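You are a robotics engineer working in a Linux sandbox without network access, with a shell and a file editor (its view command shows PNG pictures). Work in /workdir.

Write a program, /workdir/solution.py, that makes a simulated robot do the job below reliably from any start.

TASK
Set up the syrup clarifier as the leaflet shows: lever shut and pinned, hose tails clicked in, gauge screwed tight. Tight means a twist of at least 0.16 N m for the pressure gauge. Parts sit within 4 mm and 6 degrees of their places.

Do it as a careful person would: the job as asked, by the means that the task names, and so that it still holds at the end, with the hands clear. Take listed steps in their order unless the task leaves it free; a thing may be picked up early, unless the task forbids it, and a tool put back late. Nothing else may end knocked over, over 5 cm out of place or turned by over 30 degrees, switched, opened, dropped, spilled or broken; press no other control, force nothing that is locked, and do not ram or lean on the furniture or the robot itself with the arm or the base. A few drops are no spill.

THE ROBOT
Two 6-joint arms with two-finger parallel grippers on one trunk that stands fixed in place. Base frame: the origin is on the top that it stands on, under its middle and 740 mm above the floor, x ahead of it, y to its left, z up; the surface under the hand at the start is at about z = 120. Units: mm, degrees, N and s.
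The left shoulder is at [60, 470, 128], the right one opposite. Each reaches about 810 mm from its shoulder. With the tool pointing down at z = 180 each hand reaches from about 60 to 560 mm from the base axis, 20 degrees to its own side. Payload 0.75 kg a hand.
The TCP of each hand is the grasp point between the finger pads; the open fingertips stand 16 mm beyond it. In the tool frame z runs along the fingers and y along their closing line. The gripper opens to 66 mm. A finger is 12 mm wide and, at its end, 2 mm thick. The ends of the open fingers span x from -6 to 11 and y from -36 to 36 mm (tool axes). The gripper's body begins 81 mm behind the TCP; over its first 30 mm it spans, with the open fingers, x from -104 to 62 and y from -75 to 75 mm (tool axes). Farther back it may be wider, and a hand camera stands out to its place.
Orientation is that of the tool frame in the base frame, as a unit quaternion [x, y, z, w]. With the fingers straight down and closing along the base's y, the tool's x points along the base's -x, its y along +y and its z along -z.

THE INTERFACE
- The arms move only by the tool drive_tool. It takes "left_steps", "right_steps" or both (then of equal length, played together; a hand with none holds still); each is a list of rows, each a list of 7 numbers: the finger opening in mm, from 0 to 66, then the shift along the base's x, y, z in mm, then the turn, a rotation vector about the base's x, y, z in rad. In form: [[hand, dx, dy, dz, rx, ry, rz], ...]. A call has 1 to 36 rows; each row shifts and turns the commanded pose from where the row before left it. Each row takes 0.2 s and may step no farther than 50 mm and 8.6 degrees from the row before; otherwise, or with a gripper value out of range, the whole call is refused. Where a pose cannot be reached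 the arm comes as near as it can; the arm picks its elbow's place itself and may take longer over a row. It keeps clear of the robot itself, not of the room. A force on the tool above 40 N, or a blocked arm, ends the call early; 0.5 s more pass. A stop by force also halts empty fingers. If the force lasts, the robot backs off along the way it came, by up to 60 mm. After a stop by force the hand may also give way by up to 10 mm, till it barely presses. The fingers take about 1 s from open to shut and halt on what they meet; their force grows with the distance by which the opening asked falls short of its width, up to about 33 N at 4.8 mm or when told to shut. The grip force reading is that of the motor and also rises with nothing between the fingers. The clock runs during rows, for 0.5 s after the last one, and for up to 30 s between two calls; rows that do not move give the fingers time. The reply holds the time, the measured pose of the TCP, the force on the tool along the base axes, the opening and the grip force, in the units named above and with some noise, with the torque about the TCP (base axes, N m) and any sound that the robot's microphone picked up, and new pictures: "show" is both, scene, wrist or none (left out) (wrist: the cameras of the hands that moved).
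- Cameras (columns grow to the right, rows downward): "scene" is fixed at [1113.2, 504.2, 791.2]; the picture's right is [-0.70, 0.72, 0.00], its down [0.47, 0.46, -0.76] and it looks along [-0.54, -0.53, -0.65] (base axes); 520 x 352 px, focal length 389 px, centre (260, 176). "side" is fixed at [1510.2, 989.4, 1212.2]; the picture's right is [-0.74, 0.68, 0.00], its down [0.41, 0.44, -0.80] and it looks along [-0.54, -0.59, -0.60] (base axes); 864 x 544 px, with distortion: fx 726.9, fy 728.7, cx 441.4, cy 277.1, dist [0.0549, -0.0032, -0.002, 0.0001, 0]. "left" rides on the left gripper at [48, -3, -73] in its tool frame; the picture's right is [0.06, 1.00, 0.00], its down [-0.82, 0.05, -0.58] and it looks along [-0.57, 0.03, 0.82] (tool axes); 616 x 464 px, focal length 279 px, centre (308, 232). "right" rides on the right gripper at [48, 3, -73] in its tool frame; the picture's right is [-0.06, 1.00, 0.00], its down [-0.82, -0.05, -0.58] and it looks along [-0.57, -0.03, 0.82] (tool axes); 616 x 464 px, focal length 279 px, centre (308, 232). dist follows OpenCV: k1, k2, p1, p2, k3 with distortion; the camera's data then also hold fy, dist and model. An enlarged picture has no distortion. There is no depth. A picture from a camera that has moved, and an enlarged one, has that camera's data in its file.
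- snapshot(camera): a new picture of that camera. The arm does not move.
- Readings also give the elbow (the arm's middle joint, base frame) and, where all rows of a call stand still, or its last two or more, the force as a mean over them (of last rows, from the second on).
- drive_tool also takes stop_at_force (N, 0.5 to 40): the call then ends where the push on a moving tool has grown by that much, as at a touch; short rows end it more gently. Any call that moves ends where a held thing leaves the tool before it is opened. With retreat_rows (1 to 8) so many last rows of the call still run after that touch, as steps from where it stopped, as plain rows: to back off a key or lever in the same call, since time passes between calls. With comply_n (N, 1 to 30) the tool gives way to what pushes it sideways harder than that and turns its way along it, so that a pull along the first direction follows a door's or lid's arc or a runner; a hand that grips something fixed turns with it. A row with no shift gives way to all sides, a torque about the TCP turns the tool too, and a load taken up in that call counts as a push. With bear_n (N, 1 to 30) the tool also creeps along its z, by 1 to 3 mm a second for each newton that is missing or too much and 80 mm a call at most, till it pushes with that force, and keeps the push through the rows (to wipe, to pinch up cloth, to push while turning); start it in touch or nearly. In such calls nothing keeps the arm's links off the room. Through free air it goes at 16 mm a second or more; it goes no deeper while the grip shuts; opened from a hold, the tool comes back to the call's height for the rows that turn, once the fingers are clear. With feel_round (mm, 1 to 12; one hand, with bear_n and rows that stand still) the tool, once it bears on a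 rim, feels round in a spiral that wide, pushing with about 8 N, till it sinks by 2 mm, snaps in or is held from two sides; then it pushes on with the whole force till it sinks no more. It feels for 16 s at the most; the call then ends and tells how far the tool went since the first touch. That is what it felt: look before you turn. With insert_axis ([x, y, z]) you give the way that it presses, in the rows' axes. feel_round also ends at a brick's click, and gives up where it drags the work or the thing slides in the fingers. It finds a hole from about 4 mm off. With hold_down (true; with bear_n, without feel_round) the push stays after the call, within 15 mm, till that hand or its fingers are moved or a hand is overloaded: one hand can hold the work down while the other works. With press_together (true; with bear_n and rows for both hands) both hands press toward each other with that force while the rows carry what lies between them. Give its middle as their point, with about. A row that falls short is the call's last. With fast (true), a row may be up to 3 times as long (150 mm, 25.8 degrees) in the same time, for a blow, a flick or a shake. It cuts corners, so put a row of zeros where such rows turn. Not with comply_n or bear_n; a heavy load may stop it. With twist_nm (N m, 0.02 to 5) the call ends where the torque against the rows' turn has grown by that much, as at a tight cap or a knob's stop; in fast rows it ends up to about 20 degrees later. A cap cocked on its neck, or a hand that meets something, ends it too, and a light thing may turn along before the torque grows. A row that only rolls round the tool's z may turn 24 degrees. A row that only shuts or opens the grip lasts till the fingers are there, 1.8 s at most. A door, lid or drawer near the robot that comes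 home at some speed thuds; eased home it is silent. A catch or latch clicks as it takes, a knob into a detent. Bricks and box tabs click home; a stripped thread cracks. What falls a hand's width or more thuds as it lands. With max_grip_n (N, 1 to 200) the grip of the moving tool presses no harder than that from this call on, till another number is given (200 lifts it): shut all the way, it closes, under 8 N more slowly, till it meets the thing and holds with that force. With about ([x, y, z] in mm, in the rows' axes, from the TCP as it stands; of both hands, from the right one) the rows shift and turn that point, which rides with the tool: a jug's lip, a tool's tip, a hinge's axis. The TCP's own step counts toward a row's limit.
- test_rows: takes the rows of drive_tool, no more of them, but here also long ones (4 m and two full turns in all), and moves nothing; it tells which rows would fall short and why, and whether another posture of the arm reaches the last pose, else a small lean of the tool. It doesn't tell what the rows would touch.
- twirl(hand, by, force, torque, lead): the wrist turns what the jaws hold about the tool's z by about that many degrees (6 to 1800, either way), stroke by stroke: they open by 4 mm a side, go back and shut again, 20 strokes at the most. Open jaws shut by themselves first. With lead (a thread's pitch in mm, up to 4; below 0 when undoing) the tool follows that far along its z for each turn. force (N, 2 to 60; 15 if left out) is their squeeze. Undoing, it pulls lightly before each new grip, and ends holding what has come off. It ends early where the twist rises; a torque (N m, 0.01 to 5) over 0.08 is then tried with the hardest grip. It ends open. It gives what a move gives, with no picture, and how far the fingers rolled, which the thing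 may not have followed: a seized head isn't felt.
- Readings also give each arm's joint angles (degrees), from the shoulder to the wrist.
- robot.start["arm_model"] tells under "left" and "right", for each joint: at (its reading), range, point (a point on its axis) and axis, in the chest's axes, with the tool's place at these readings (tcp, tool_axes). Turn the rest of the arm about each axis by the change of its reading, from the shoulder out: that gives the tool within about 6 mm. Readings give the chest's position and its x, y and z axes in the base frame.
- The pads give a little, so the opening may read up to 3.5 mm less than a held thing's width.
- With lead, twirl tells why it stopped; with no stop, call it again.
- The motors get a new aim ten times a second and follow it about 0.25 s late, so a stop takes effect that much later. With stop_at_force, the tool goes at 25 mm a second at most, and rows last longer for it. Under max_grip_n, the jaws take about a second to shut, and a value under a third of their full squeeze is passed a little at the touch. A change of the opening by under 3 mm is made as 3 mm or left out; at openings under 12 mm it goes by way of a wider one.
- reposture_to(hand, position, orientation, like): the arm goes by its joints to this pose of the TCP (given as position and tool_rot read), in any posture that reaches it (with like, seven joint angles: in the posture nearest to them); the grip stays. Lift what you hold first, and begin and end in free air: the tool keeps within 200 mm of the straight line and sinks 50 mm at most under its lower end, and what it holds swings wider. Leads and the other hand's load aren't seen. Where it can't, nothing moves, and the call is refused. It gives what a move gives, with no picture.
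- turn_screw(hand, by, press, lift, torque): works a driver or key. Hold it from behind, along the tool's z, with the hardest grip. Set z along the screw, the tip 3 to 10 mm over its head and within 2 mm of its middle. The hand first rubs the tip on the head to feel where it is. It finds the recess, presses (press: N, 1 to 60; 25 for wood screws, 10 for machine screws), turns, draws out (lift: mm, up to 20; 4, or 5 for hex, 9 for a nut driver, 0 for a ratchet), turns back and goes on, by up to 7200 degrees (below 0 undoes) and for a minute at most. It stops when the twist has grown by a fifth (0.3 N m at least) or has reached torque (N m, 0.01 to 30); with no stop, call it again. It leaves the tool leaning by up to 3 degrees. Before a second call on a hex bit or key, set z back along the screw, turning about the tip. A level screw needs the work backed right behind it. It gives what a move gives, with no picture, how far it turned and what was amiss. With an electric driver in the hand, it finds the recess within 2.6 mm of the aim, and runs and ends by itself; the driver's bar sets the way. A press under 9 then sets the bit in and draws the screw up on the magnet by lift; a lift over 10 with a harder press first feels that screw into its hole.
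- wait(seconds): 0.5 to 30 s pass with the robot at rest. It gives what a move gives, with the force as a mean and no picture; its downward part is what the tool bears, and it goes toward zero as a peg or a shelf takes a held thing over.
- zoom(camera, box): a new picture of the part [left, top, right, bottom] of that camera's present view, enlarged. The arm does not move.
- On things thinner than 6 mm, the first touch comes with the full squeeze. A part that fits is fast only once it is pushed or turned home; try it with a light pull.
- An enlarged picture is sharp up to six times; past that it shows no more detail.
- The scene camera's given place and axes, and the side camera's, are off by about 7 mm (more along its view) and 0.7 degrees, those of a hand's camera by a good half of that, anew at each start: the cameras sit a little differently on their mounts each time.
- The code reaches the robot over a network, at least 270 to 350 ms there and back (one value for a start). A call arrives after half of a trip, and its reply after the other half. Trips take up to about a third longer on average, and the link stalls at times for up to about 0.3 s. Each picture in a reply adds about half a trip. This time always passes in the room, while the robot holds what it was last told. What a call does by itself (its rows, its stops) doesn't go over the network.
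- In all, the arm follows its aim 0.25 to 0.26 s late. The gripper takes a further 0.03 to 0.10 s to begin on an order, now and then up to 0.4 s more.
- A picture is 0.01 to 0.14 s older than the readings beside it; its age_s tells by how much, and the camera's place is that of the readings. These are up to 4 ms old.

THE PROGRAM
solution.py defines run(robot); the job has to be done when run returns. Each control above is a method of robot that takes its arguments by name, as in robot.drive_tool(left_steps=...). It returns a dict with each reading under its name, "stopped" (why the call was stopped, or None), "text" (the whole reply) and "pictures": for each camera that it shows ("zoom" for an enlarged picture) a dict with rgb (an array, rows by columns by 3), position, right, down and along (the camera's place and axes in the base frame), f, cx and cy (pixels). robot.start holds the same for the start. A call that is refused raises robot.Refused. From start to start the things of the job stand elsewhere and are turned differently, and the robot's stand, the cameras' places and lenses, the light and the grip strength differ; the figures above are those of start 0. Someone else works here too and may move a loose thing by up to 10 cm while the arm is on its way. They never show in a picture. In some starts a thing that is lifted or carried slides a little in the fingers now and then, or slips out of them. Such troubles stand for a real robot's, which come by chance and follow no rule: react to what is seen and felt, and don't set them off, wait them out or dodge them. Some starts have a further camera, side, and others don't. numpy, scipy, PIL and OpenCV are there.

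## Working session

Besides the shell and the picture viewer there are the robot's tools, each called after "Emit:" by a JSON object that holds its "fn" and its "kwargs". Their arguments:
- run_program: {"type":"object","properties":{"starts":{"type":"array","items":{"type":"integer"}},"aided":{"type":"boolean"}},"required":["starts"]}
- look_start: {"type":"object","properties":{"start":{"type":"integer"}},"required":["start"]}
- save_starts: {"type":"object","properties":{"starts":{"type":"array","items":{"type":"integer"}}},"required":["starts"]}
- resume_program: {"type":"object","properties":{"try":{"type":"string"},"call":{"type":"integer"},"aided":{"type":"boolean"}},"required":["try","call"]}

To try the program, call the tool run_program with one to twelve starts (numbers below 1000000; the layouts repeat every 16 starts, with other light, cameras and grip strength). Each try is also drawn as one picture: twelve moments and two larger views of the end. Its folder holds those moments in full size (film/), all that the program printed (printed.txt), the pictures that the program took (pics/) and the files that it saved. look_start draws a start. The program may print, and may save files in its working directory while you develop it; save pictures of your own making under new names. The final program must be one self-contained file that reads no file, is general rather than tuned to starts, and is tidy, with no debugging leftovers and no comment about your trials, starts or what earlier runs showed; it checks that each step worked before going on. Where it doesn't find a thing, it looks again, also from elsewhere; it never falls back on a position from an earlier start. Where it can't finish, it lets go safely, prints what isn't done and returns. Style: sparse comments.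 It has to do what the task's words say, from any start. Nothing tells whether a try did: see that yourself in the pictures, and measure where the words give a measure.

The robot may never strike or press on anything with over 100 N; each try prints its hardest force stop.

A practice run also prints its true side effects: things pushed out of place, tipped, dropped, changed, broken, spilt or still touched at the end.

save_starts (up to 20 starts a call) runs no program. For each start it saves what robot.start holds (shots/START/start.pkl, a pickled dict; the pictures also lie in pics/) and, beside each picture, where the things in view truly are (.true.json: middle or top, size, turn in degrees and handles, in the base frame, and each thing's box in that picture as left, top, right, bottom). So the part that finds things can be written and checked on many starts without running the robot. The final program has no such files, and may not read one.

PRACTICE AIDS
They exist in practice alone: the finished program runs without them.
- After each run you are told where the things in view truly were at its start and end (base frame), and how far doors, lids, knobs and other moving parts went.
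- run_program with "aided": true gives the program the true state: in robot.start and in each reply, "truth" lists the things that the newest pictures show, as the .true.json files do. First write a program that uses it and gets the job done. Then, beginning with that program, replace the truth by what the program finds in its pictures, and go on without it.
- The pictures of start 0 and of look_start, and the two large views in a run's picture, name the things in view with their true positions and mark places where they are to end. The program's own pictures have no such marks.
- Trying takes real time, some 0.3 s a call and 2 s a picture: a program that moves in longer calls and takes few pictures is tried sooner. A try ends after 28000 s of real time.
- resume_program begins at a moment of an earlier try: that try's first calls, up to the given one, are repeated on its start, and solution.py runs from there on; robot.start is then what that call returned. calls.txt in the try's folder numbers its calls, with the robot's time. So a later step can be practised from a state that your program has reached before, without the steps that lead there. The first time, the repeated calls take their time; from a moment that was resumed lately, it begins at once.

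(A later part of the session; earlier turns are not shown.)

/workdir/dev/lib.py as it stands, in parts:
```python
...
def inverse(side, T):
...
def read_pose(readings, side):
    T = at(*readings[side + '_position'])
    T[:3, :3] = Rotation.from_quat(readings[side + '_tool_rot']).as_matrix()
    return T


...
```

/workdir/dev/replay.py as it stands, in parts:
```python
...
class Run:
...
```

View /workdir/pics/a.png

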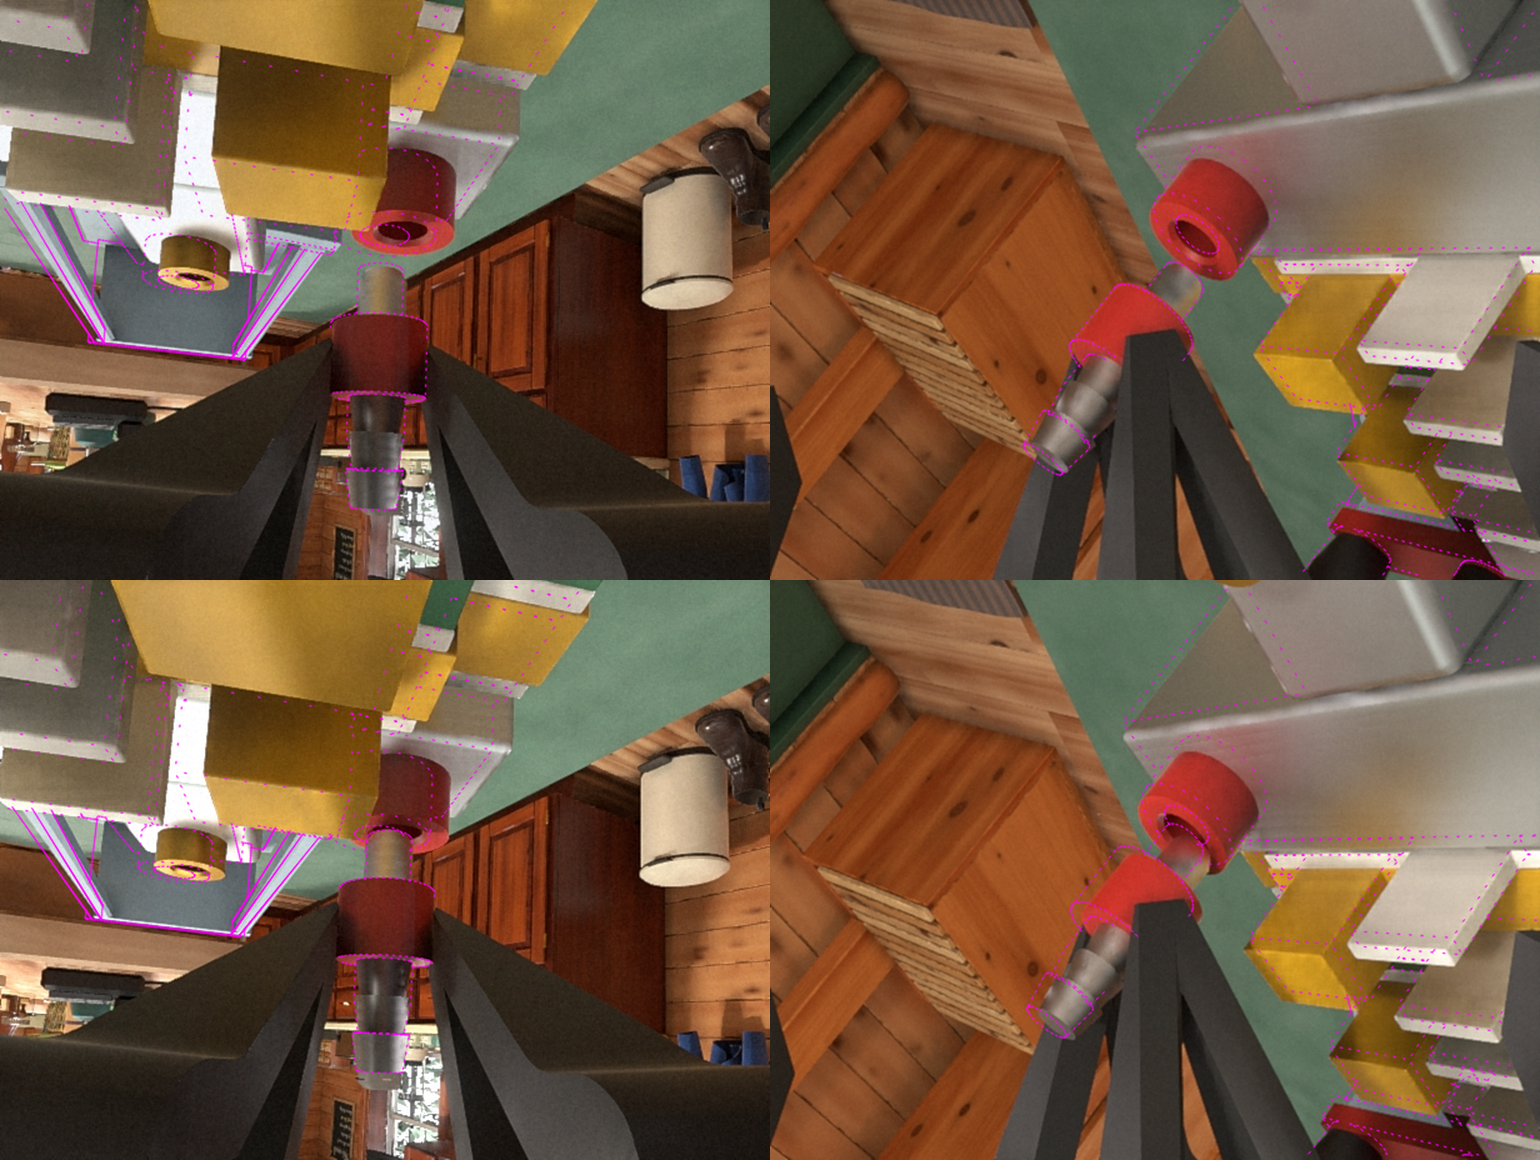

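```bash
cd /workdir; for s in 50 51 53 54 55 56 57 58 59; do echo == $s; sed -n '/^DONE 5/,$p' runs/035_start$s/trace.txt | awk '/^take/{printf "%s\n", $0} /^  tip/{t=t" "$0} /^     lower/{l=$0} /^  push/{p=$0; np++} /^seated|TROUBLE/{gsub(/ +/," ",t); gsub(/tip /,"",t); print "   tips", t; if(np) print "   ", np, p; print "   ", $0; t=""; np=0}' | cut -c1-260; done
```

```text
== 50
take pin 14.5 16.2 [-0.02  1.66 -0.1  -0.34  0.1  -0.5 ]
take pin 14.3 16.2 [ 1.56  0.99  1.07 -0.05 -0.21  0.32]
   tips  [-1.59 0.59 5.39] 2.46 [0.41 0.28 1.66] 0.09 [ 0.22 -2.54 1.99] 0.91 [0.46 1.16 2.71] 0.79 [ 0.42 -0.93 2.83] 1.11 [-0.27 -0.43 2.04] 0.84
    2   push 8 [ 0.92 -0.23  0.46 -0.06 -0.35  0.14] [ 1.  -0.4 12.6] []
    seated pin [ 0.2   0.04  0.04  0.1  -0.97  0.06]
take red 17.5 19 [0.86 0.29 1.37 0.23 0.23 0.15]
   tips  [-1.19 -0.56 5.19] 1.73 [-0.62 -1.66 2.34] 0.64 [-2.74 0.65 4.15] 1.31 [-1.22 0.32 5.65] 1.11 [0.14 0.45 0.63] 0.5 [-0.32 -1.43 2.34] 0.21 [ 0.55 -0.01 2.42] 0.35 [1.05 1.92 4.87] 0.44 [-1.71 -0.48 1.65] 0.53 [1.11 0.09 4.67] 0.66 [0.47 1.39 4.07] 0.3
    TROUBLE clicking the red tail in Trouble('the red does not go into its seat') 753 
   tips 
    TROUBLE clicking the red tail in Trouble('the rack is not to be seen') 771 
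   tips 
    TROUBLE clicking the red tail in Trouble('the rack is not to be seen') 776 
   tips 
    TROUBLE clicking the red tail in Trouble('the rack is not to be seen') 781 
   tips 
    TROUBLE clicking the red tail in Trouble('the rack is not to be seen') 786 
   tips 
    TROUBLE clicking the red tail in Trouble('the rack is not to be seen') 791 
== 51
take pin 14.6 16.2 [-1.87 -0.85  0.94  0.16 -0.3   0.34]
   tips  [ 0. -0.91 6.14] 5.53 [ 1.38 -2.38 1.4 ] 1.46 [-0.72 1.76 1.08] 1.33 [-1.41 -3.68 2.52] 0.25 [ 1.14 1.88 -1.14] 1.89
    2   push 8 [ 0.47 -0.54 -0.08 -0.25 -0.09 -0.04] [-1.6  0.3  9.9] []
    seated pin [ 0.84  0.6   0.23 -0.06 -1.19 -1.72]
take red 17.4 19 [ 1.28 -1.07  1.56  0.27 -0.16  0.1 ]
   tips  [-2.35 -1.34 7.34] 0.51 [1.69 0.11 4. ] 0.56 [-0.6 -0.25 2.03] 0.67 [ 0.28 -1.24 2.88] 0.29 [ 2.06 -2.89 -0.52] 2.06
    3   push 16 [ 0.71  0.14 -0.78 -0.16 -0.19 -0.28] [ 10.7 -15.3  14.9] ['snap']
    seated red [-0.11 -0.03 -0.01 -0.04 -0.09  0.45]
take blue 17.4 19 [ 0.21  0.23 -0.2   0.26  0.2   0.38]
   tips  [ 0.27 -1.28 4.39] 0.86 [-1.18 1.48 1.12] 1.47 [ 0.5 -0.04 2.75] 1.44
    4   push 21 [-0.17  0.6  -0.38  0.02 -0.52  0.08] [  7.2 -14.1  22.7] ['snap']
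    seated blue [-1.57  0.44 -0.28 -0.24  0.14  0.08]
take gauge 18.9 20 [-0.66  0.07  0.27 -0.07 -0.16  0.21]
   tips  [-2.06 0.23 4.73] 2.29 [ 0.91 0.59 -3.15] 1.42 [ 0.08 -1.61 2.53] 0.66 [-0.55 -0.07 -0.54] 1.87
    2   push 6 [ 0.03  0.1   3.06  0.3  -0.02 -0.05] [-2.1  5.6 12.8] []
    seated gauge [-1.48  0.41  2.42  0.84  0.94 -2.37]
== 53
take pin 14.6 16.2 [ 0.48 -1.14  0.54  0.15  0.17  0.14]
   tips  [ 0.62 -0.5 5.34] 0.63 [-0.15 1.59 1.38] 0.26 [ 0.16 -2.44 2.13] 1.04 [-0.56 -1.22 0.34] 0.75 [-0.23 -0.11 1.64] 0.63
    2   push 8 [ 0.32  0.68 -1.12 -0.42 -0.13  0.22] [-2.1  1.4 11.7] []
    seated pin [ 0.29  0.43 -0.15  0.09 -1.19 -0.58]
take red 17.4 19 [ 0.18  0.62  0.72 -0.07  0.05 -0.33]
   tips  [0.29 0.29 4.33] 0.31 [-0.9 1.54 1.27] 0.35 [ 0.02 -0.95 0.91] 0.32 [-0.53 -0.12 2.28] 0.1 [ 0.56 -0.77 2.92] 0.41 [-0.06 -2.18 2.54] 0.74 [0.25 1.67 2.57] 0.32 [0.34 0.31 2.87] 0.23 [ 0.03 -0.06 3.12] 0.62 [-0.83 0.27 3.87] 0.3 [ 0.74 -0.26 0.08] 0.3
    6   push 31 [ 0.5   1.1  -2.16  0.04 -0.08 -0.51] [-2.7  1.   1.4] []
    seated red [ 2.22  0.83  0.84  0.14 -0.86 -0.69]
   tips 
    TROUBLE clicking the red tail in Trouble('the red is not home') 686 
take red 17.6 19 [-0.31 -0.52  0.44  0.35 -0.11 -0.03]
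   tips  [ 1.68 -0.05 4.28] 3.33 [-0.21 -0.54 3.13] 1.16 [1.11 0.87 3.59] 0.68 [-0.98 0.34 3.79] 0.79 [-0.63 -0.95 -1.06] 0.8 [-0.06 0.14 3.92] 0.71 [ 1.36 -0.28 6.51] 1.63 [-0.19 -0.82 2.09] 0.46 [-0.14 0.49 0.79] 0.8
    4   push 21 [-0.57  1.44 -2.05  0.3   0.39 -0.29] [ 12.1 -12.3  23.4] ['snap']
    seated red [ 0.04  0.8  -0.27  0.43 -0.23 -0.24]
take blue 17.4 19 [ 0.81 -0.58  0.56 -0.2   0.22 -0.17]
   tips  [-0.19 -0.98 2.21] 0.65 [-1.53 -1.06 3.94] 0.59 [ 1.24 -0.22 2.78] 0.58 [0.63 2.71 1.19] 0.6 [-0.2 1.65 2.62] 0.06
    3   push 16 [-0.38  0.2  -1.4   0.23  0.41  0.25] [  7.9 -11.9  15.5] ['snap']
    seated blue [ 0.51  0.1  -0.16  0.06 -0.22 -0.13]
take gauge 19.0 20 [ 0.05  0.65 -0.52  0.37  0.25  0.29]
   tips 
    TROUBLE setting the gauge in Trouble('the gauge is not where it should be') 869 
   tips 
    TROUBLE setting the gauge in Trouble('the left hand finds no place to look from') 894 
   tips 
    TROUBLE setting the gauge in Trouble('the left arm was stopped on its way: stopped in row 2 (left hand): the arm was blocked; the commanded pose is now the measured one') 904 
   tips 
    TROUBLE setting the gauge in Trouble('the left hand finds no place to look from') 922 
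   tips 
    TROUBLE setting the gauge in Trouble('the left arm was stopped on its way: stopped in row 2 (left hand): the arm was blocked; the commanded pose is now the measured one') 932 
   tips 
    TROUBLE setting the gauge in Trouble('the left hand finds no place to look from') 969 
== 54
take pin 14.6 16.2 [ 0.68  0.13  0.53 -0.22  0.06  0.01]
   tips  [ 1.24 -0.8 5.48] 0.62 [0.45 0.37 3.06] 0.52 [-1.46 1.02 2.29] 0.4 [-0.91 0.24 2.02] 0.16 [0.14 0.48 3.04] 0.43 [ 0.02 -0.71 2.22] 0.81 [-0.21 -0.28 0.74] 0.24
    2   push 8 [ 0.14  0.01  0.51  0.09 -0.41  0.28] [ 0.4  0.8 13.6] []
    seated pin [ 0.87  0.83  0.03  0.18 -0.55 -0.35]
take red 17.5 19 [ 0.07 -0.03  1.79  0.02 -0.01 -0.04]
   tips  [0.93 0.55 4.56] 1.33 [1.75 0.68 2.71] 0.12 [0.25 1.49 0.98] 0.27 [-1.66 0.52 1.26] 1.71 [1.68 0.04 3.54] 0.52
    4   push 21 [ 0.16 -1.35 -0.62 -0.08 -0.32 -0.34] [  9.8 -10.8  18.5] ['snap']
    seated red [-0.36  0.08 -0.04 -0.11  0.5  -3.51]
take blue 17.5 19 [ 0.14  0.22  0.07  0.53 -0.11 -0.02]
   tips  [0.45 0.59 5.38] 0.23 [-0.1 -0.32 2.58] 0.84 [-1.66 -1.4 7.12] 0.82 [ 0.03 -1.23 -0.21] 0.24 [0.23 1.64 5.28] 0.93 [0.88 0.26 1.57] 1.79 [-0.41 0.1 0.23] 1.31 [ 0.89 -0.26 4.06] 0.41 [-0.83 0.66 2.09] 0.57 [ 0.68 -0.03 3.17] 0.71 [0.16 0.29 1.69] 1.09
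    TROUBLE clicking the blue tail in Trouble('the blue does not go into its seat') 802 
take blue 17.5 19 [-0.62  0.04 -0.03  0.09  0.02 -0.03]
   tips  [2.35 0.57 1.44] 0.64 [-0.6 -0.65 2.4 ] 0.31 [-0.38 0.03 1.76] 0.35 [ 0.83 -0.03 3.97] 0.43 [-1.64 -1.3 4.35] 0.69 [0.9 0.13 1.61] 1.27 [-0.14 0.63 4.62] 0.19 [-1.44 -0.5 0.28] 0.57
    4   push 21 [-4.12 -0.09 -1.86  0.11  0.83 -0.59] [ 4.6 -7.  21. ] ['snap']
    seated blue [ 0.24 -0.03  0.05  0.23 -0.53  4.28]
take gauge 19.1 20 [-0.15 -0.17  0.28 -0.03 -0.12 -0.29]
   tips  [5.96 2.76 4.29] 4.52 [-1.39 -3.12 1.9 ] 4.58 [-1.28 -0.66 2.05] 2.54 [-5.66 -0.46 0.94] 6.8 [-0.22 0.8 4.41] 0.07 [-4.47 -0.59 2.19] 7.26 [1.47 1.02 0.61] 2.58 [1.34 0.68 3.25] 2.07 [ 0.09 -2.22 2.54] 2.51 [ 0.87 0.6 -1. ] 1.1
    2   push 6 [ 1.34 -0.04  2.66 -0.74  0.19 -0.75] [ 5.1 -7.2  3.7] []
    seated gauge [ 0.18  0.44  2.64  0.34  0.3  -3.38]
== 55
take pin 14.3 16.2 [-1.12 -0.31 -1.53  0.28 -0.22 -0.34]
   tips  [ 0.15 -0.86 2.75] 0.45 [-0.78 0.45 2.99] 0.38 [ 1.34 -0.59 1.68] 1.31 [-0.52 -0.02 1.75] 0.7
    2   push 8 [ 0.79  0.97 -0.44 -0.13 -0.36  0.48] [-1.2  0.  12.5] []
    seated pin [ 0.08  1.17 -0.08  0.02  0.98 -0.06]
take red 17.5 19 [ 0.47  0.09  1.05 -0.18 -0.05  0.01]
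   tips  [-1.9 0.84 3.24] 0.32 [-1.52 -0.18 3.82] 0.69 [1.44 0.23 6.17] 0.97 [-0.77 1.08 0.43] 0.21 [0.58 1.61 0.17] 0.94
    3   push 16 [ 0.94 -0.03 -1.12 -0.05 -0.39 -0.16] [ 7.8 -8.4 15.2] ['snap']
    seated red [-0.73  0.04 -0.28  0.4  -0.31  0.27]
take blue 17.5 19 [0.28 0.01 0.32 0.14 0.11 0.13]
   tips  [-0.45 0.52 5.17] 1.57 [-0.46 -1.73 2.59] 0.64 [ 1.02 -0.33 -1.82] 0.66 [-0. -0.03 1.75] 0.76
    4   push 21 [ 1.94 -1.08 -2.08 -0.67 -0.26 -0.48] [ 5.  -7.  19.3] ['snap']
    seated blue [-0.19  0.03 -0.1   0.   -0.21 -0.34]
take gauge 18.9 20 [-0.08 -0.98  0.71  0.19 -0.23 -0.34]
   tips  [0.24 0. 5.66] 0.83 [0.66 1.54 1.75] 0.25 [-0.09 -0.78 0.88] 0.29 [-0.4 -0.02 0.9 ] 0.96
    2   push 6 [-0.08  0.78  2.37 -0.43  0.29 -0.07] [ 6.9 -8.1  7.8] []
    seated gauge [ 0.81  0.18  2.77  0.51 -0.98  0.29]
== 56
take pin 14.5 16.2 [ 0.53 -1.16  1.61 -0.06  0.17  0.13]
   tips  [-0.06 0.96 4.42] 0.37 [-1.1 -0.15 2.55] 0.08 [-0.57 -1.24 3.06] 0.45 [-0.56 -1.29 1.33] 0.44 [-0.23 0.27 1.1 ] 0.35
    2   push 8 [-0.79  1.34 -0.41  0.03  0.43 -0.37] [ 0.3 -1.3 13.9] []
    seated pin [-0.94  0.28  0.01  0.    0.66 -0.35]
take red 17.5 19 [ 0.86 -0.24  0.83  0.15  0.03  0.08]
   tips  [ 0.9 -0.1 3.6] 0.99 [-0.59 0.45 3.89] 0.37 [-0.35 0.17 1.68] 0.84 [-0.05 -0.53 5.75] 0.15 [ 0.18 -2.32 3.02] 1.42 [1.34 0.03 2.59] 0.68 [-0.02 -1.26 3.34] 0.07 [0.14 1.38 0.94] 0.61
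    4   push 21 [-0.21  0.82 -0.92  0.   -0.29 -0.25] [ 12.9 -14.9  22.4] ['snap']
    seated red [-0.26  0.09 -0.06  0.19  0.07 -0.55]
take blue 17.5 19 [-0.67  0.2  -0.6   0.17 -0.1   0.18]
   tips  [-0.26 -0.18 5.16] 1.12 [-0.63 1.02 -0.58] 0.67 [-1.1 -0.73 6.46] 0.37 [ 0.4 -1.21 1.89] 0.09 [-2.05 0.91 2.08] 0.52
    3   push 16 [-0.1  -0.1  -2.47  0.21 -0.49 -0.34] [ 3.4 -6.2 15.4] ['snap']
    seated blue [-0.29  0.12 -0.06  0.05  0.07 -0.29]
take gauge 19.1 20 [-0.68  0.19  0.46  0.11 -0.11 -0.07]
   tips  [-0.06 0.89 4.4 ] 0.4 [-1.32 1.15 3.07] 0.27 [0.86 0.01 1.14] 0.54 [0.34 0. 0.12] 0.52
    2   push 6 [-0.62  0.73  2.25 -0.55  0.35 -0.63] [ 0.5 -2.8  1.7] []
    TROUBLE setting the gauge in Trouble('the gauge is not where it should be') 820 
take gauge 19.1 20 [ 0.55  1.63 -0.37 -0.05  0.22  0.08]
   tips  [0.14 1.01 5.56] 0.76 [-0.51 0.96 1.94] 1.34 [-0.22 -0.46 1.13] 1.43
    2   push 6 [-0.52  0.73  3.93 -0.63  0.23 -0.41] [ 5.5 -7.3  1.1] []
    seated gauge [ 1.24 -0.82  1.37  0.58 -1.66  2.38]
== 57
take pin 14.6 16.2 [-1.05  1.1  -0.09 -0.34 -0.11 -0.05]
   tips  [-0.1 -1.72 5.87] 1.25 [-0.59 -0.94 2.8 ] 0.33 [ 0.06 -0.56 1.45] 0.15
    2   push 8 [ 0.85 -0.62  0.69 -0.27  0.11 -0.06] [-0.1 -0.7 14.5] []
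    seated pin [ 0.51  0.02 -0.1  -0.33 -0.24 -0.4 ]
take red 17.4 19 [ 0.5   0.2   0.19 -0.04 -0.06  0.15]
   tips  [-0.17 1.23 3.2 ] 0.34 [0.14 0.52 0.23] 0.24 [ 1.04 -0.16 0.59] 0.54 [0.79 0.37 0.6 ] 1.01 [0.26 0.48 2.77] 1.5
    3   push 16 [ 0.13 -0.37  0.03 -0.04 -0.5   0.2 ] [ 7.8 -7.7 20.6] ['snap']
    seated red [-0.17 -0.08 -0.08 -0.15  0.04 -0.32]
take blue 17.5 19 [-0.66  0.56  0.28 -0.21 -0.06  0.07]
   tips  [0.82 1.26 4.29] 0.04 [ 0.23 -1.7 2.7 ] 0.34 [-0.61 -0.94 2.42] 0.13 [ 1.13 0.28 -0.48] 0.94 [ 0.51 0.61 -0.72] 0.5
    2   push 11 [-0.92 -0.   -0.28 -0.39 -0.04 -0.12] [ 1.7 -0.7 13. ] ['snap']
    seated blue [-0.    0.42 -0.04  0.29 -0.43 -0.35]
take gauge 19.0 20 [ 2.41 -0.61  0.5  -0.09  0.03 -0.48]
   tips  [0.92 3.47 5.93] 1.1 [-2.15 -4.19 4.6 ] 1.53 [1.2 2.61 6.46] 1.34 [ 0.84 -0.67 1.07] 0.37 [-1.58 -1.09 1.1 ] 3.16 [-0.07 -0.55 3.28] 0.16 [-0.32 -0.83 2.55] 0.97 [ 2.69 -1.07 2.65] 1.59 [-0.8 -0.19 1.11] 1.48 [-1.38 2.23 2.43] 0.6
    2   push 6 [ 0.17 -0.28  2.15  0.47  0.25  0.46] [0.8 1.4 5. ] []
    seated gauge [-0.33  0.13  2.45  0.81  1.59  2.07]
== 58
take pin 14.6 16.2 [-1.6  -0.91 -1.33 -0.22 -0.17 -0.29]
take pin 14.4 16.2 [ 1.5  -0.23  0.05  0.25  0.49  0.03]
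   tips  [ 0.5 -0.71 2.36] 0.33 [-0.1 0.64 2.39] 0.45 [-0.04 -0.62 2.14] 0.19 [-1.85 -0.48 0.64] 0.5 [ 0.91 -0.27 1.99] 0.37 [-0.56 0.09 3.37] 0.18 [ 0.41 -0.94 -0.56] 0.57 [-0.68 -0.93 2.89] 0.25 [-0.76 0.56 0.04] 0.73 [-1.01 0.68 1.72] 0.64
    2   push 8 [-0.76  0.01  0.61  0.13 -0.2   0.16] [-0.1 -1.8 13. ] []
    seated pin [ 0.12  0.16 -0.01  0.57  0.05  0.72]
take red 17.5 19 [-0.89 -0.82  0.56 -0.06  0.19  0.43]
   tips  [2.44 1.25 3.01] 0.28 [ 1.71 -1.29 0.76] 1.63 [-0.78 1.02 2.4 ] 0.65 [ 0.53 1.18 -0.38] 0.73 [ 2.49 -0.79 -0.13] 0.4 [0.34 0.81 4.35] 0.42 [0.81 0.11 0.64] 1.24 [-0.75 -1.64 1.68] 0.63 [ 1.71 -0.31 4.32] 0.11 [-1.09 -0.48 -0.95] 0.58 [ 1.33 -0.87 4.59
    4   push 21 [ 1.34  0.08 -1.33 -0.34 -0.32 -0.33] [ 12.1 -13.5  20.2] ['snap']
    seated red [-0.2  -0.2  -0.13 -0.69 -0.04 -1.36]
take blue 17.5 19 [ 0.16  0.05  0.99 -0.05  0.17  0.13]
   tips  [0.15 1.84 4.6 ] 0.48 [-0.93 0.72 1.93] 0.8 [ 0.51 -0.33 1.92] 0.49 [-0.96 -0.68 2.79] 0.84 [1.34 1.49 0.32] 0.79
    8   push 41 [ 2.32  1.17 -0.54  0.53 -1.01  0.56] [ 2.2 -2.7  2.2] []
    seated blue [-0.9  -0.58  1.15  0.6  -0.31  0.78]
   tips 
    TROUBLE clicking the blue tail in Trouble('the blue is not home') 841 
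take blue 17.5 19 [ 1.25 -0.22  1.31  0.04 -0.03  0.33]
   tips  [-0.13 0.18 4.55] 0.6 [ 0.21 -0.56 0.29] 0.66 [0.17 0. 4.05] 0.87
    4   push 21 [ 1.03 -0.84 -0.91  0.06 -0.72 -0.09] [ 3.1 -5.1 19. ] ['snap']
    seated blue [-0.03  0.14  0.16  0.44  0.1  -2.62]
take gauge 19.1 20 [ 0.3   0.38  0.01 -0.21 -0.03 -0.04]
   tips  [-0.58 1.38 3.93] 0.7 [-0.2 -0. 3.34] 1.6
    2   push 6 [0.2  0.65 2.9  0.42 0.58 0.37] [ 4.5 -5.3  5.4] []
    seated gauge [-0.38  0.86  3.01 -0.34 -0.57 -0.57]
== 59
take pin 14.3 16.2 [-0.39  0.02 -0.75  0.07 -0.01 -0.46]
   tips  [-0.44 1.43 3.7 ] 0.69 [-1.31 -0.91 3.08] 0.36 [1.04 0.18 1.92] 0.33 [-0.53 0.27 2.33] 0.1
    2   push 8 [-0.46 -1.88  0.13 -0.03  0.11 -0.19] [ 3.  -2.3 13. ] []
    seated pin [-0.17  0.18  0.03 -0.48  0.26 -1.23]
take red 17.5 19 [ 0.76  0.77 -0.13  0.4   0.28  0.02]
   tips  [1.85 0.17 4.52] 0.42 [-0.75 -0.55 0.56] 0.46 [ 1.38 -0.54 1.09] 0.58 [-0.59 -1.9 4.83] 1.61 [-0.04 0.57 5.21] 1.28 [-0.06 0.42 0.79] 0.39 [-0.97 0.09 2.97] 0.7 [-0.53 0.11 3.96] 0.76
    3   push 16 [ 0.66 -0.91  0.04 -0.38 -0.31 -0.58] [ 10.4 -10.9  19.4] ['snap']
    seated red [-0.86 -0.42  0.69 -0.05 -0.23 -0.27]
take blue 17.5 19 [ 0.27  0.14 -0.06 -0.14  0.1  -0.56]
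   tips  [-3.45 -0.16 4.55] 0.75 [1.03 0.75 2.24] 0.31 [1.99 0.29 2.16] 2.28 [-0.02 -0.3 2.61] 0.94
    5   push 26 [ 0.97 -0.24 -0.04  0.44 -0.46 -0.16] [ 14.1 -20.   21.7] ['snap']
    seated blue [-1.37  0.34 -0.47 -0.01  0.54 -0.25]
take gauge 19.2 20 [-0.14 -0.15  0.55  0.21 -0.4   0.32]
   tips 
    TROUBLE setting the gauge in Trouble('the gauge is not where it should be') 743 
   tips 
    TROUBLE setting the gauge in Trouble('the left hand finds no grip on the gauge') 776 
   tips 
    TROUBLE setting the gauge in Trouble('the left hand finds no place to look from') 782 
   tips 
    TROUBLE setting the gauge in Trouble('the left hand finds no place to look from') 833 
   tips 
    TROUBLE setting the gauge in Trouble('the left hand finds no place to look from') 848 
   tips 
    TROUBLE setting the gauge in Trouble('the left hand finds no grip on the gauge') 867 
```

```bash
cd /workdir; for s in 53 58 59 54; do echo == $s; sed -n '/^DONE 6/,/^DONE 8/p' runs/035_start$s/trace.txt | grep -E "^  push|^take|SAYS|stopped|^seated" | cut -c1-150; done; cat > dev/lg.py <<'E'
from replay import *
r=Run(sys.argv[1]); h=sys.argv[2]; a,b=map(int,sys.argv[3:5])
for e in r.log:
    if a<=e['n']<=b:
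        x=e['r']; q=inverse(h,read_pose(x,h)); qc=inverse(h,e[h]['cmd'])
        print(e['n'],x['t'],e['sides'],np.array(x[h+'_position']),'cmd-pos',(e[h]['cmd'][:3,3]-x[h+'_position']).round(1),'dq',(qc-q).round(2),'F',np.array(x[h+'_ft_force']),x[h+'_width'],x.get('heard') or '',(x.get('stopped') or '')[:30])
E
cd dev; python3 lg.py 035_start59 left 654 666; python3 lg.py 035_start53 left 782 793
```

```text
== 53
take red 17.4 19 [ 0.18  0.62  0.72 -0.07  0.05 -0.33]
  push 6 [ 1.59  1.11 -1.03  0.16 -0.2   0.19] [ 8.1 -8.6  4.6] []
  push 11 [ 1.45  1.08 -1.25  0.2  -0.17  0.1 ] [  9.9 -11.   11. ] []
  push 16 [ 0.48  1.19 -2.55  0.22  0.11 -0.2 ] [ 9.8 -9.7 14.6] []
  push 21 [ 0.21  1.32 -2.96  0.22  0.11 -0.21] [ 13.3 -15.   21. ] []
  push 26 [ 0.18  1.31 -3.09  0.19  0.16 -0.28] [ 18.5 -18.5  28.8] []
   call 681 drive_tool {} stopped in row 2 (left hand): the force on the tool passed its limit at 44 N (the readings are from after the stop); the com
  push 31 [ 0.5   1.1  -2.16  0.04 -0.08 -0.51] [-2.7  1.   1.4] []
seated red [ 2.22  0.83  0.84  0.14 -0.86 -0.69]
take red 17.6 19 [-0.31 -0.52  0.44  0.35 -0.11 -0.03]
  push 6 [ 0.37  1.04  0.46  0.38  0.06 -0.04] [ 4.  -5.4  2. ] []
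  push 11 [ 0.2   1.26  0.17  0.42  0.2  -0.02] [ 5.6 -7.8  9.1] []
  push 16 [-0.19  1.13 -0.92  0.19  0.19 -0.13] [ 4.  -6.1 14.7] []
   call 789 SAYS heard: snap
  push 21 [-0.57  1.44 -2.05  0.3   0.39 -0.29] [ 12.1 -12.3  23.4] ['snap']
   call 791 SAYS heard: pop
seated red [ 0.04  0.8  -0.27  0.43 -0.23 -0.24]
take blue 17.4 19 [ 0.81 -0.58  0.56 -0.2   0.22 -0.17]
  push 6 [ 1.    0.36  0.81 -0.02 -0.12  0.22] [ 2.8 -3.5  3.3] []
  push 11 [ 0.77  0.45  0.64  0.17 -0.03  0.28] [ 5.5 -8.7 11. ] []
   call 848 SAYS heard: snap
  push 16 [-0.38  0.2  -1.4   0.23  0.41  0.25] [  7.9 -11.9  15.5] ['snap']
seated blue [ 0.51  0.1  -0.16  0.06 -0.22 -0.13]
== 58
take red 17.5 19 [-0.89 -0.82  0.56 -0.06  0.19  0.43]
  push 6 [ 0.26 -0.08  1.27 -0.34  0.17 -0.61] [ 2.3 -3.   1.3] []
  push 11 [ 0.42  0.41  1.07 -0.41 -0.01 -0.67] [  8.3 -10.2   9. ] []
  push 16 [ 0.63  0.33  0.77 -0.29 -0.11 -0.55] [ 11.6 -12.2  15.1] []
   call 775 SAYS heard: snap
  push 21 [ 1.34  0.08 -1.33 -0.34 -0.32 -0.33] [ 12.1 -13.5  20.2] ['snap']
seated red [-0.2  -0.2  -0.13 -0.69 -0.04 -1.36]
take blue 17.5 19 [ 0.16  0.05  0.99 -0.05  0.17  0.13]
  push 6 [-0.46 -0.32  0.7  -0.04 -0.35 -0.24] [ 3.1 -3.9 10.2] []
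  push 11 [ 0.1  -0.14  0.4  -0.06 -0.38 -0.34] [ 4.5 -6.5 14.6] []
  push 16 [ 0.39 -0.2   0.21  0.07 -0.34  0.06] [ 4.9 -9.1 20.3] []
  push 21 [ 1.04  0.02 -0.88  0.14 -0.59 -0.04] [  7.5 -10.9  23.3] []
  push 26 [ 1.26  0.09 -1.09  0.43 -0.64  0.03] [ 6.1 -9.1 24.9] []
  push 31 [ 1.51  0.19 -1.18  0.57 -0.71  0.16] [ 7.2 -9.6 30.2] []
  push 36 [ 2.47  0.47 -1.24  0.64 -1.05  0.63] [  8.8 -12.7  31.8] []
   call 836 drive_tool {} stopped in row 2 (left hand): the force on the tool passed its limit at 46 N (the readings are from after the stop); the com
  push 41 [ 2.32  1.17 -0.54  0.53 -1.01  0.56] [ 2.2 -2.7  2.2] []
seated blue [-0.9  -0.58  1.15  0.6  -0.31  0.78]
take blue 17.5 19 [ 1.25 -0.22  1.31  0.04 -0.03  0.33]
  push 6 [-0.47 -1.02  1.32 -0.18  0.24  0.25] [ 2.6 -0.8  5.1] []
  push 11 [-0.49 -1.06  1.21 -0.08  0.01  0.25] [ 2.6 -4.2 10. ] []
  push 16 [-0.23 -0.96  1.01  0.01 -0.11  0.18] [ 5.  -6.  15.9] []
   call 896 SAYS heard: snap
  push 21 [ 1.03 -0.84 -0.91  0.06 -0.72 -0.09] [ 3.1 -5.1 19. ] ['snap']
seated blue [-0.03  0.14  0.16  0.44  0.1  -2.62]
== 59
take red 17.5 19 [ 0.76  0.77 -0.13  0.4   0.28  0.02]
  push 6 [ 0.2  -0.69  1.08 -0.04  0.07 -0.27] [-1.4  1.7  9.9] []
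  push 11 [ 0.41 -0.79  0.97 -0.15 -0.03 -0.32] [ 7.1 -6.1 15.5] []
   call 662 SAYS heard: snap
  push 16 [ 0.66 -0.91  0.04 -0.38 -0.31 -0.58] [ 10.4 -10.9  19.4] ['snap']
   call 663 SAYS heard: pop
seated red [-0.86 -0.42  0.69 -0.05 -0.23 -0.27]
take blue 17.5 19 [ 0.27  0.14 -0.06 -0.14  0.1  -0.56]
  push 6 [-0.02  0.08  2.59 -0.21  0.08 -0.15] [ 4.  -4.7  3.2] []
  push 11 [ 0.22  0.09  1.99 -0.07  0.03 -0.21] [ 5.6 -9.5  8.9] []
  push 16 [ 0.49 -0.03  1.89  0.02 -0.04 -0.36] [  8.8 -11.6  14.6] []
  push 21 [ 0.9   0.06  1.48  0.23 -0.23 -0.4 ] [  9.5 -12.2  19.2] []
   call 720 SAYS heard: snap
  push 26 [ 0.97 -0.24 -0.04  0.44 -0.46 -0.16] [ 14.1 -20.   21.7] ['snap']
seated blue [-1.37  0.34 -0.47 -0.01  0.54 -0.25]
== 54
take red 17.5 19 [ 0.07 -0.03  1.79  0.02 -0.01 -0.04]
  push 6 [-0.14 -0.77  0.93  0.04 -0.09 -0.1 ] [ 1.5 -3.   6.7] []
  push 11 [-0.06 -0.87  0.83 -0.12 -0.11 -0.21] [ 6.9 -7.6 11.7] []
  push 16 [ 0.23 -1.18  0.61 -0.08 -0.2  -0.23] [ 7.8 -8.1 16. ] []
   call 697 SAYS heard: snap
  push 21 [ 0.16 -1.35 -0.62 -0.08 -0.32 -0.34] [  9.8 -10.8  18.5] ['snap']
seated red [-0.36  0.08 -0.04 -0.11  0.5  -3.51]
take blue 17.5 19 [ 0.14  0.22  0.07  0.53 -0.11 -0.02]
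take blue 17.5 19 [-0.62  0.04 -0.03  0.09  0.02 -0.03]
  push 6 [-1.55 -0.2   2.09  0.39 -0.05 -0.48] [ 1.2 -1.   8.9] []
  push 11 [-2.23 -0.15  1.8   0.18  0.22 -0.15] [ 0.4 -1.9 13.7] []
  push 16 [-2.85 -0.44  1.42  0.06  0.22 -0.48] [ 2.8 -3.9 19.6] []
   call 903 SAYS heard: snap
  push 21 [-4.12 -0.09 -1.86  0.11  0.83 -0.59] [ 4.6 -7.  21. ] ['snap']
seated blue [ 0.24 -0.03  0.05  0.23 -0.53  4.28]
654 1238.4 ['left'] [526.2  -7.2 167.4] cmd-pos [-2.8  1.9  9.2] dq [-0.06 -1.49  1.3  -0.01 -0.77 -0.11] F [ 1.7 -1.9  0.7] 17.5  
655 1239.9 ['left'] [526.2  -6.8 159.8] cmd-pos [-2.2  1.4  6.6] dq [-0.02 -1.25  1.39 -0.19 -1.14  0.27] F [-0.6  1.6  1.7] 17.5  
656 1241.3 ['left'] [526.8  -7.3 157.5] cmd-pos [-2.5  2.   3.9] dq [ 0.02 -1.14  1.55 -0.3  -1.05  0.25] F [-4.2  3.8  6.2] 17.5  
657 1242.7 ['left'] [527.   -7.5 157.1] cmd-pos [-2.4  2.5  1.3] dq [ 0.05 -1.    1.73 -0.33 -1.15  0.34] F [-4.1  4.   8.3] 17.5  
658 1244.2 ['left'] [527.   -7.5 157. ] cmd-pos [-2.1  2.7 -1.6] dq [ 0.05 -0.82  1.91 -0.12 -1.39  0.07] F [-5.9  6.1 10.1] 17.5  
659 1245.2 ['left'] [527.1  -7.5 157. ] cmd-pos [-1.8  2.4  8.1] dq [-0.09 -1.33  1.17  0.77 -0.65 -0.64] F [-3.4  2.1  3.9] 17.5  
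660 1246.4 ['left'] [526.7  -6.8 156.9] cmd-pos [ -4.2   4.5 -10.1] dq [-0.09 -0.36  1.88  0.71 -0.09 -0.53] F [-1.4  1.7  9.9] 17.5  
661 1247.7 ['left'] [526.7  -6.6 156.8] cmd-pos [ -6.7   7.  -25.1] dq [-0.09  0.4   2.45  0.61  0.61 -0.56] F [ 7.1 -6.1 15.5] 17.5  
662 1248.9 ['left'] [526.7  -6.4 155.9] cmd-pos [ -9.6   9.7 -39.1] dq [-0.1   1.08  3.1   0.63  1.19 -0.96] F [ 10.4 -10.9  19.4] 17.5 snap 
663 1250.3 ['left'] [526.8  -7.4 159.8] cmd-pos [ 1.4  0.9 27. ] dq [ 0.12 -2.11  0.02  0.1  -0.92  0.08] F [-7.7  6.5 -3.8] 17.1 pop 
664 1251.8 ['left'] [529.3  -8.  165.1] cmd-pos [-1.1  1.5 21.7] dq [-0.01 -2.08  0.58  0.2  -0.73 -0.31] F [-1.4  1.6 -1.7] 30.4  
665 1253.6 ['left'] [509.   14.3 194.8] cmd-pos [-4.5  5.6 21.7] dq [-0.02 -2.88  1.45  0.5  -0.46 -0.33] F [ 6.  -5.8 -0.5] 30.4  
782 1440.7 ['left'] [476.8  -6.  168.4] cmd-pos [ 1.1 -0.1  5.2] dq [ 0.07 -0.22 -0.43  0.1   0.19 -0.39] F [ 2.6 -2.3  1.4] 17.6  
783 1442.1 ['left'] [476.8  -6.1 165.2] cmd-pos [ 1.2 -0.2  5.6] dq [ 0.1  -0.26 -0.37 -0.16  0.08 -0.3 ] F [ 0.3 -1.3  2.6] 17.6  
784 1443.6 ['left'] [477.1  -5.9 163.2] cmd-pos [ 1.1 -0.5  4.8] dq [ 0.07 -0.2  -0.29 -0.31 -0.07  0.15] F [-0.9  1.9  2.8] 17.6  
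785 1444.9 ['left'] [476.9  -5.8 163.3] cmd-pos [ 1.3 -0.8 14.4] dq [ 0.12 -0.77 -0.88 -0.19  0.43 -0.05] F [ 0.6 -1.4 -3.5] 17.6  
786 1446.2 ['left'] [476.7  -5.6 163.2] cmd-pos [-1.3  1.  -1.6] dq [ 0.1   0.03  0.02 -0.18  0.7   0.06] F [ 4.  -5.4  2. ] 17.4  
787 1447.5 ['left'] [476.8  -5.4 162.9] cmd-pos [ -4.    2.7 -14.6] dq [ 0.1   0.7   0.65 -0.17  1.16  0.25] F [ 5.6 -7.8  9.1] 17.4  
788 1448.7 ['left'] [476.6  -5.1 161.9] cmd-pos [ -6.6   4.5 -26.7] dq [ 0.    1.39  1.03  0.65  1.74 -0.24] F [ 4.  -6.1 14.7] 17.4  
789 1450.0 ['left'] [476.7  -4.7 160.8] cmd-pos [ -9.7   6.5 -38.6] dq [-0.04  2.01  1.62  0.82  2.17 -0.41] F [ 12.1 -12.3  23.4] 17.6 snap 
790 1451.4 ['left'] [476.6  -4.8 160.9] cmd-pos [ 2.1 -0.  28.1] dq [ 0.19 -1.94 -0.84 -0.4  -0.02  0.34] F [ 3.3 -5.8 -5. ] 17.6  
791 1453.0 ['left'] [477.1  -4.7 164.3] cmd-pos [ 1.6 -0.1 24.7] dq [ 0.09 -1.69 -0.84  0.07  0.07 -0.07] F [ 0.8 -2.8 -1.8] 30.4 pop 
792 1454.8 ['left'] [459.7  23.8 193.3] cmd-pos [ 0.7  3.4 21.4] dq [ 0.34 -1.99  0.01 -0.48 -0.19  0.58] F [ 5.1 -5.  -0.7] 30.4  
```

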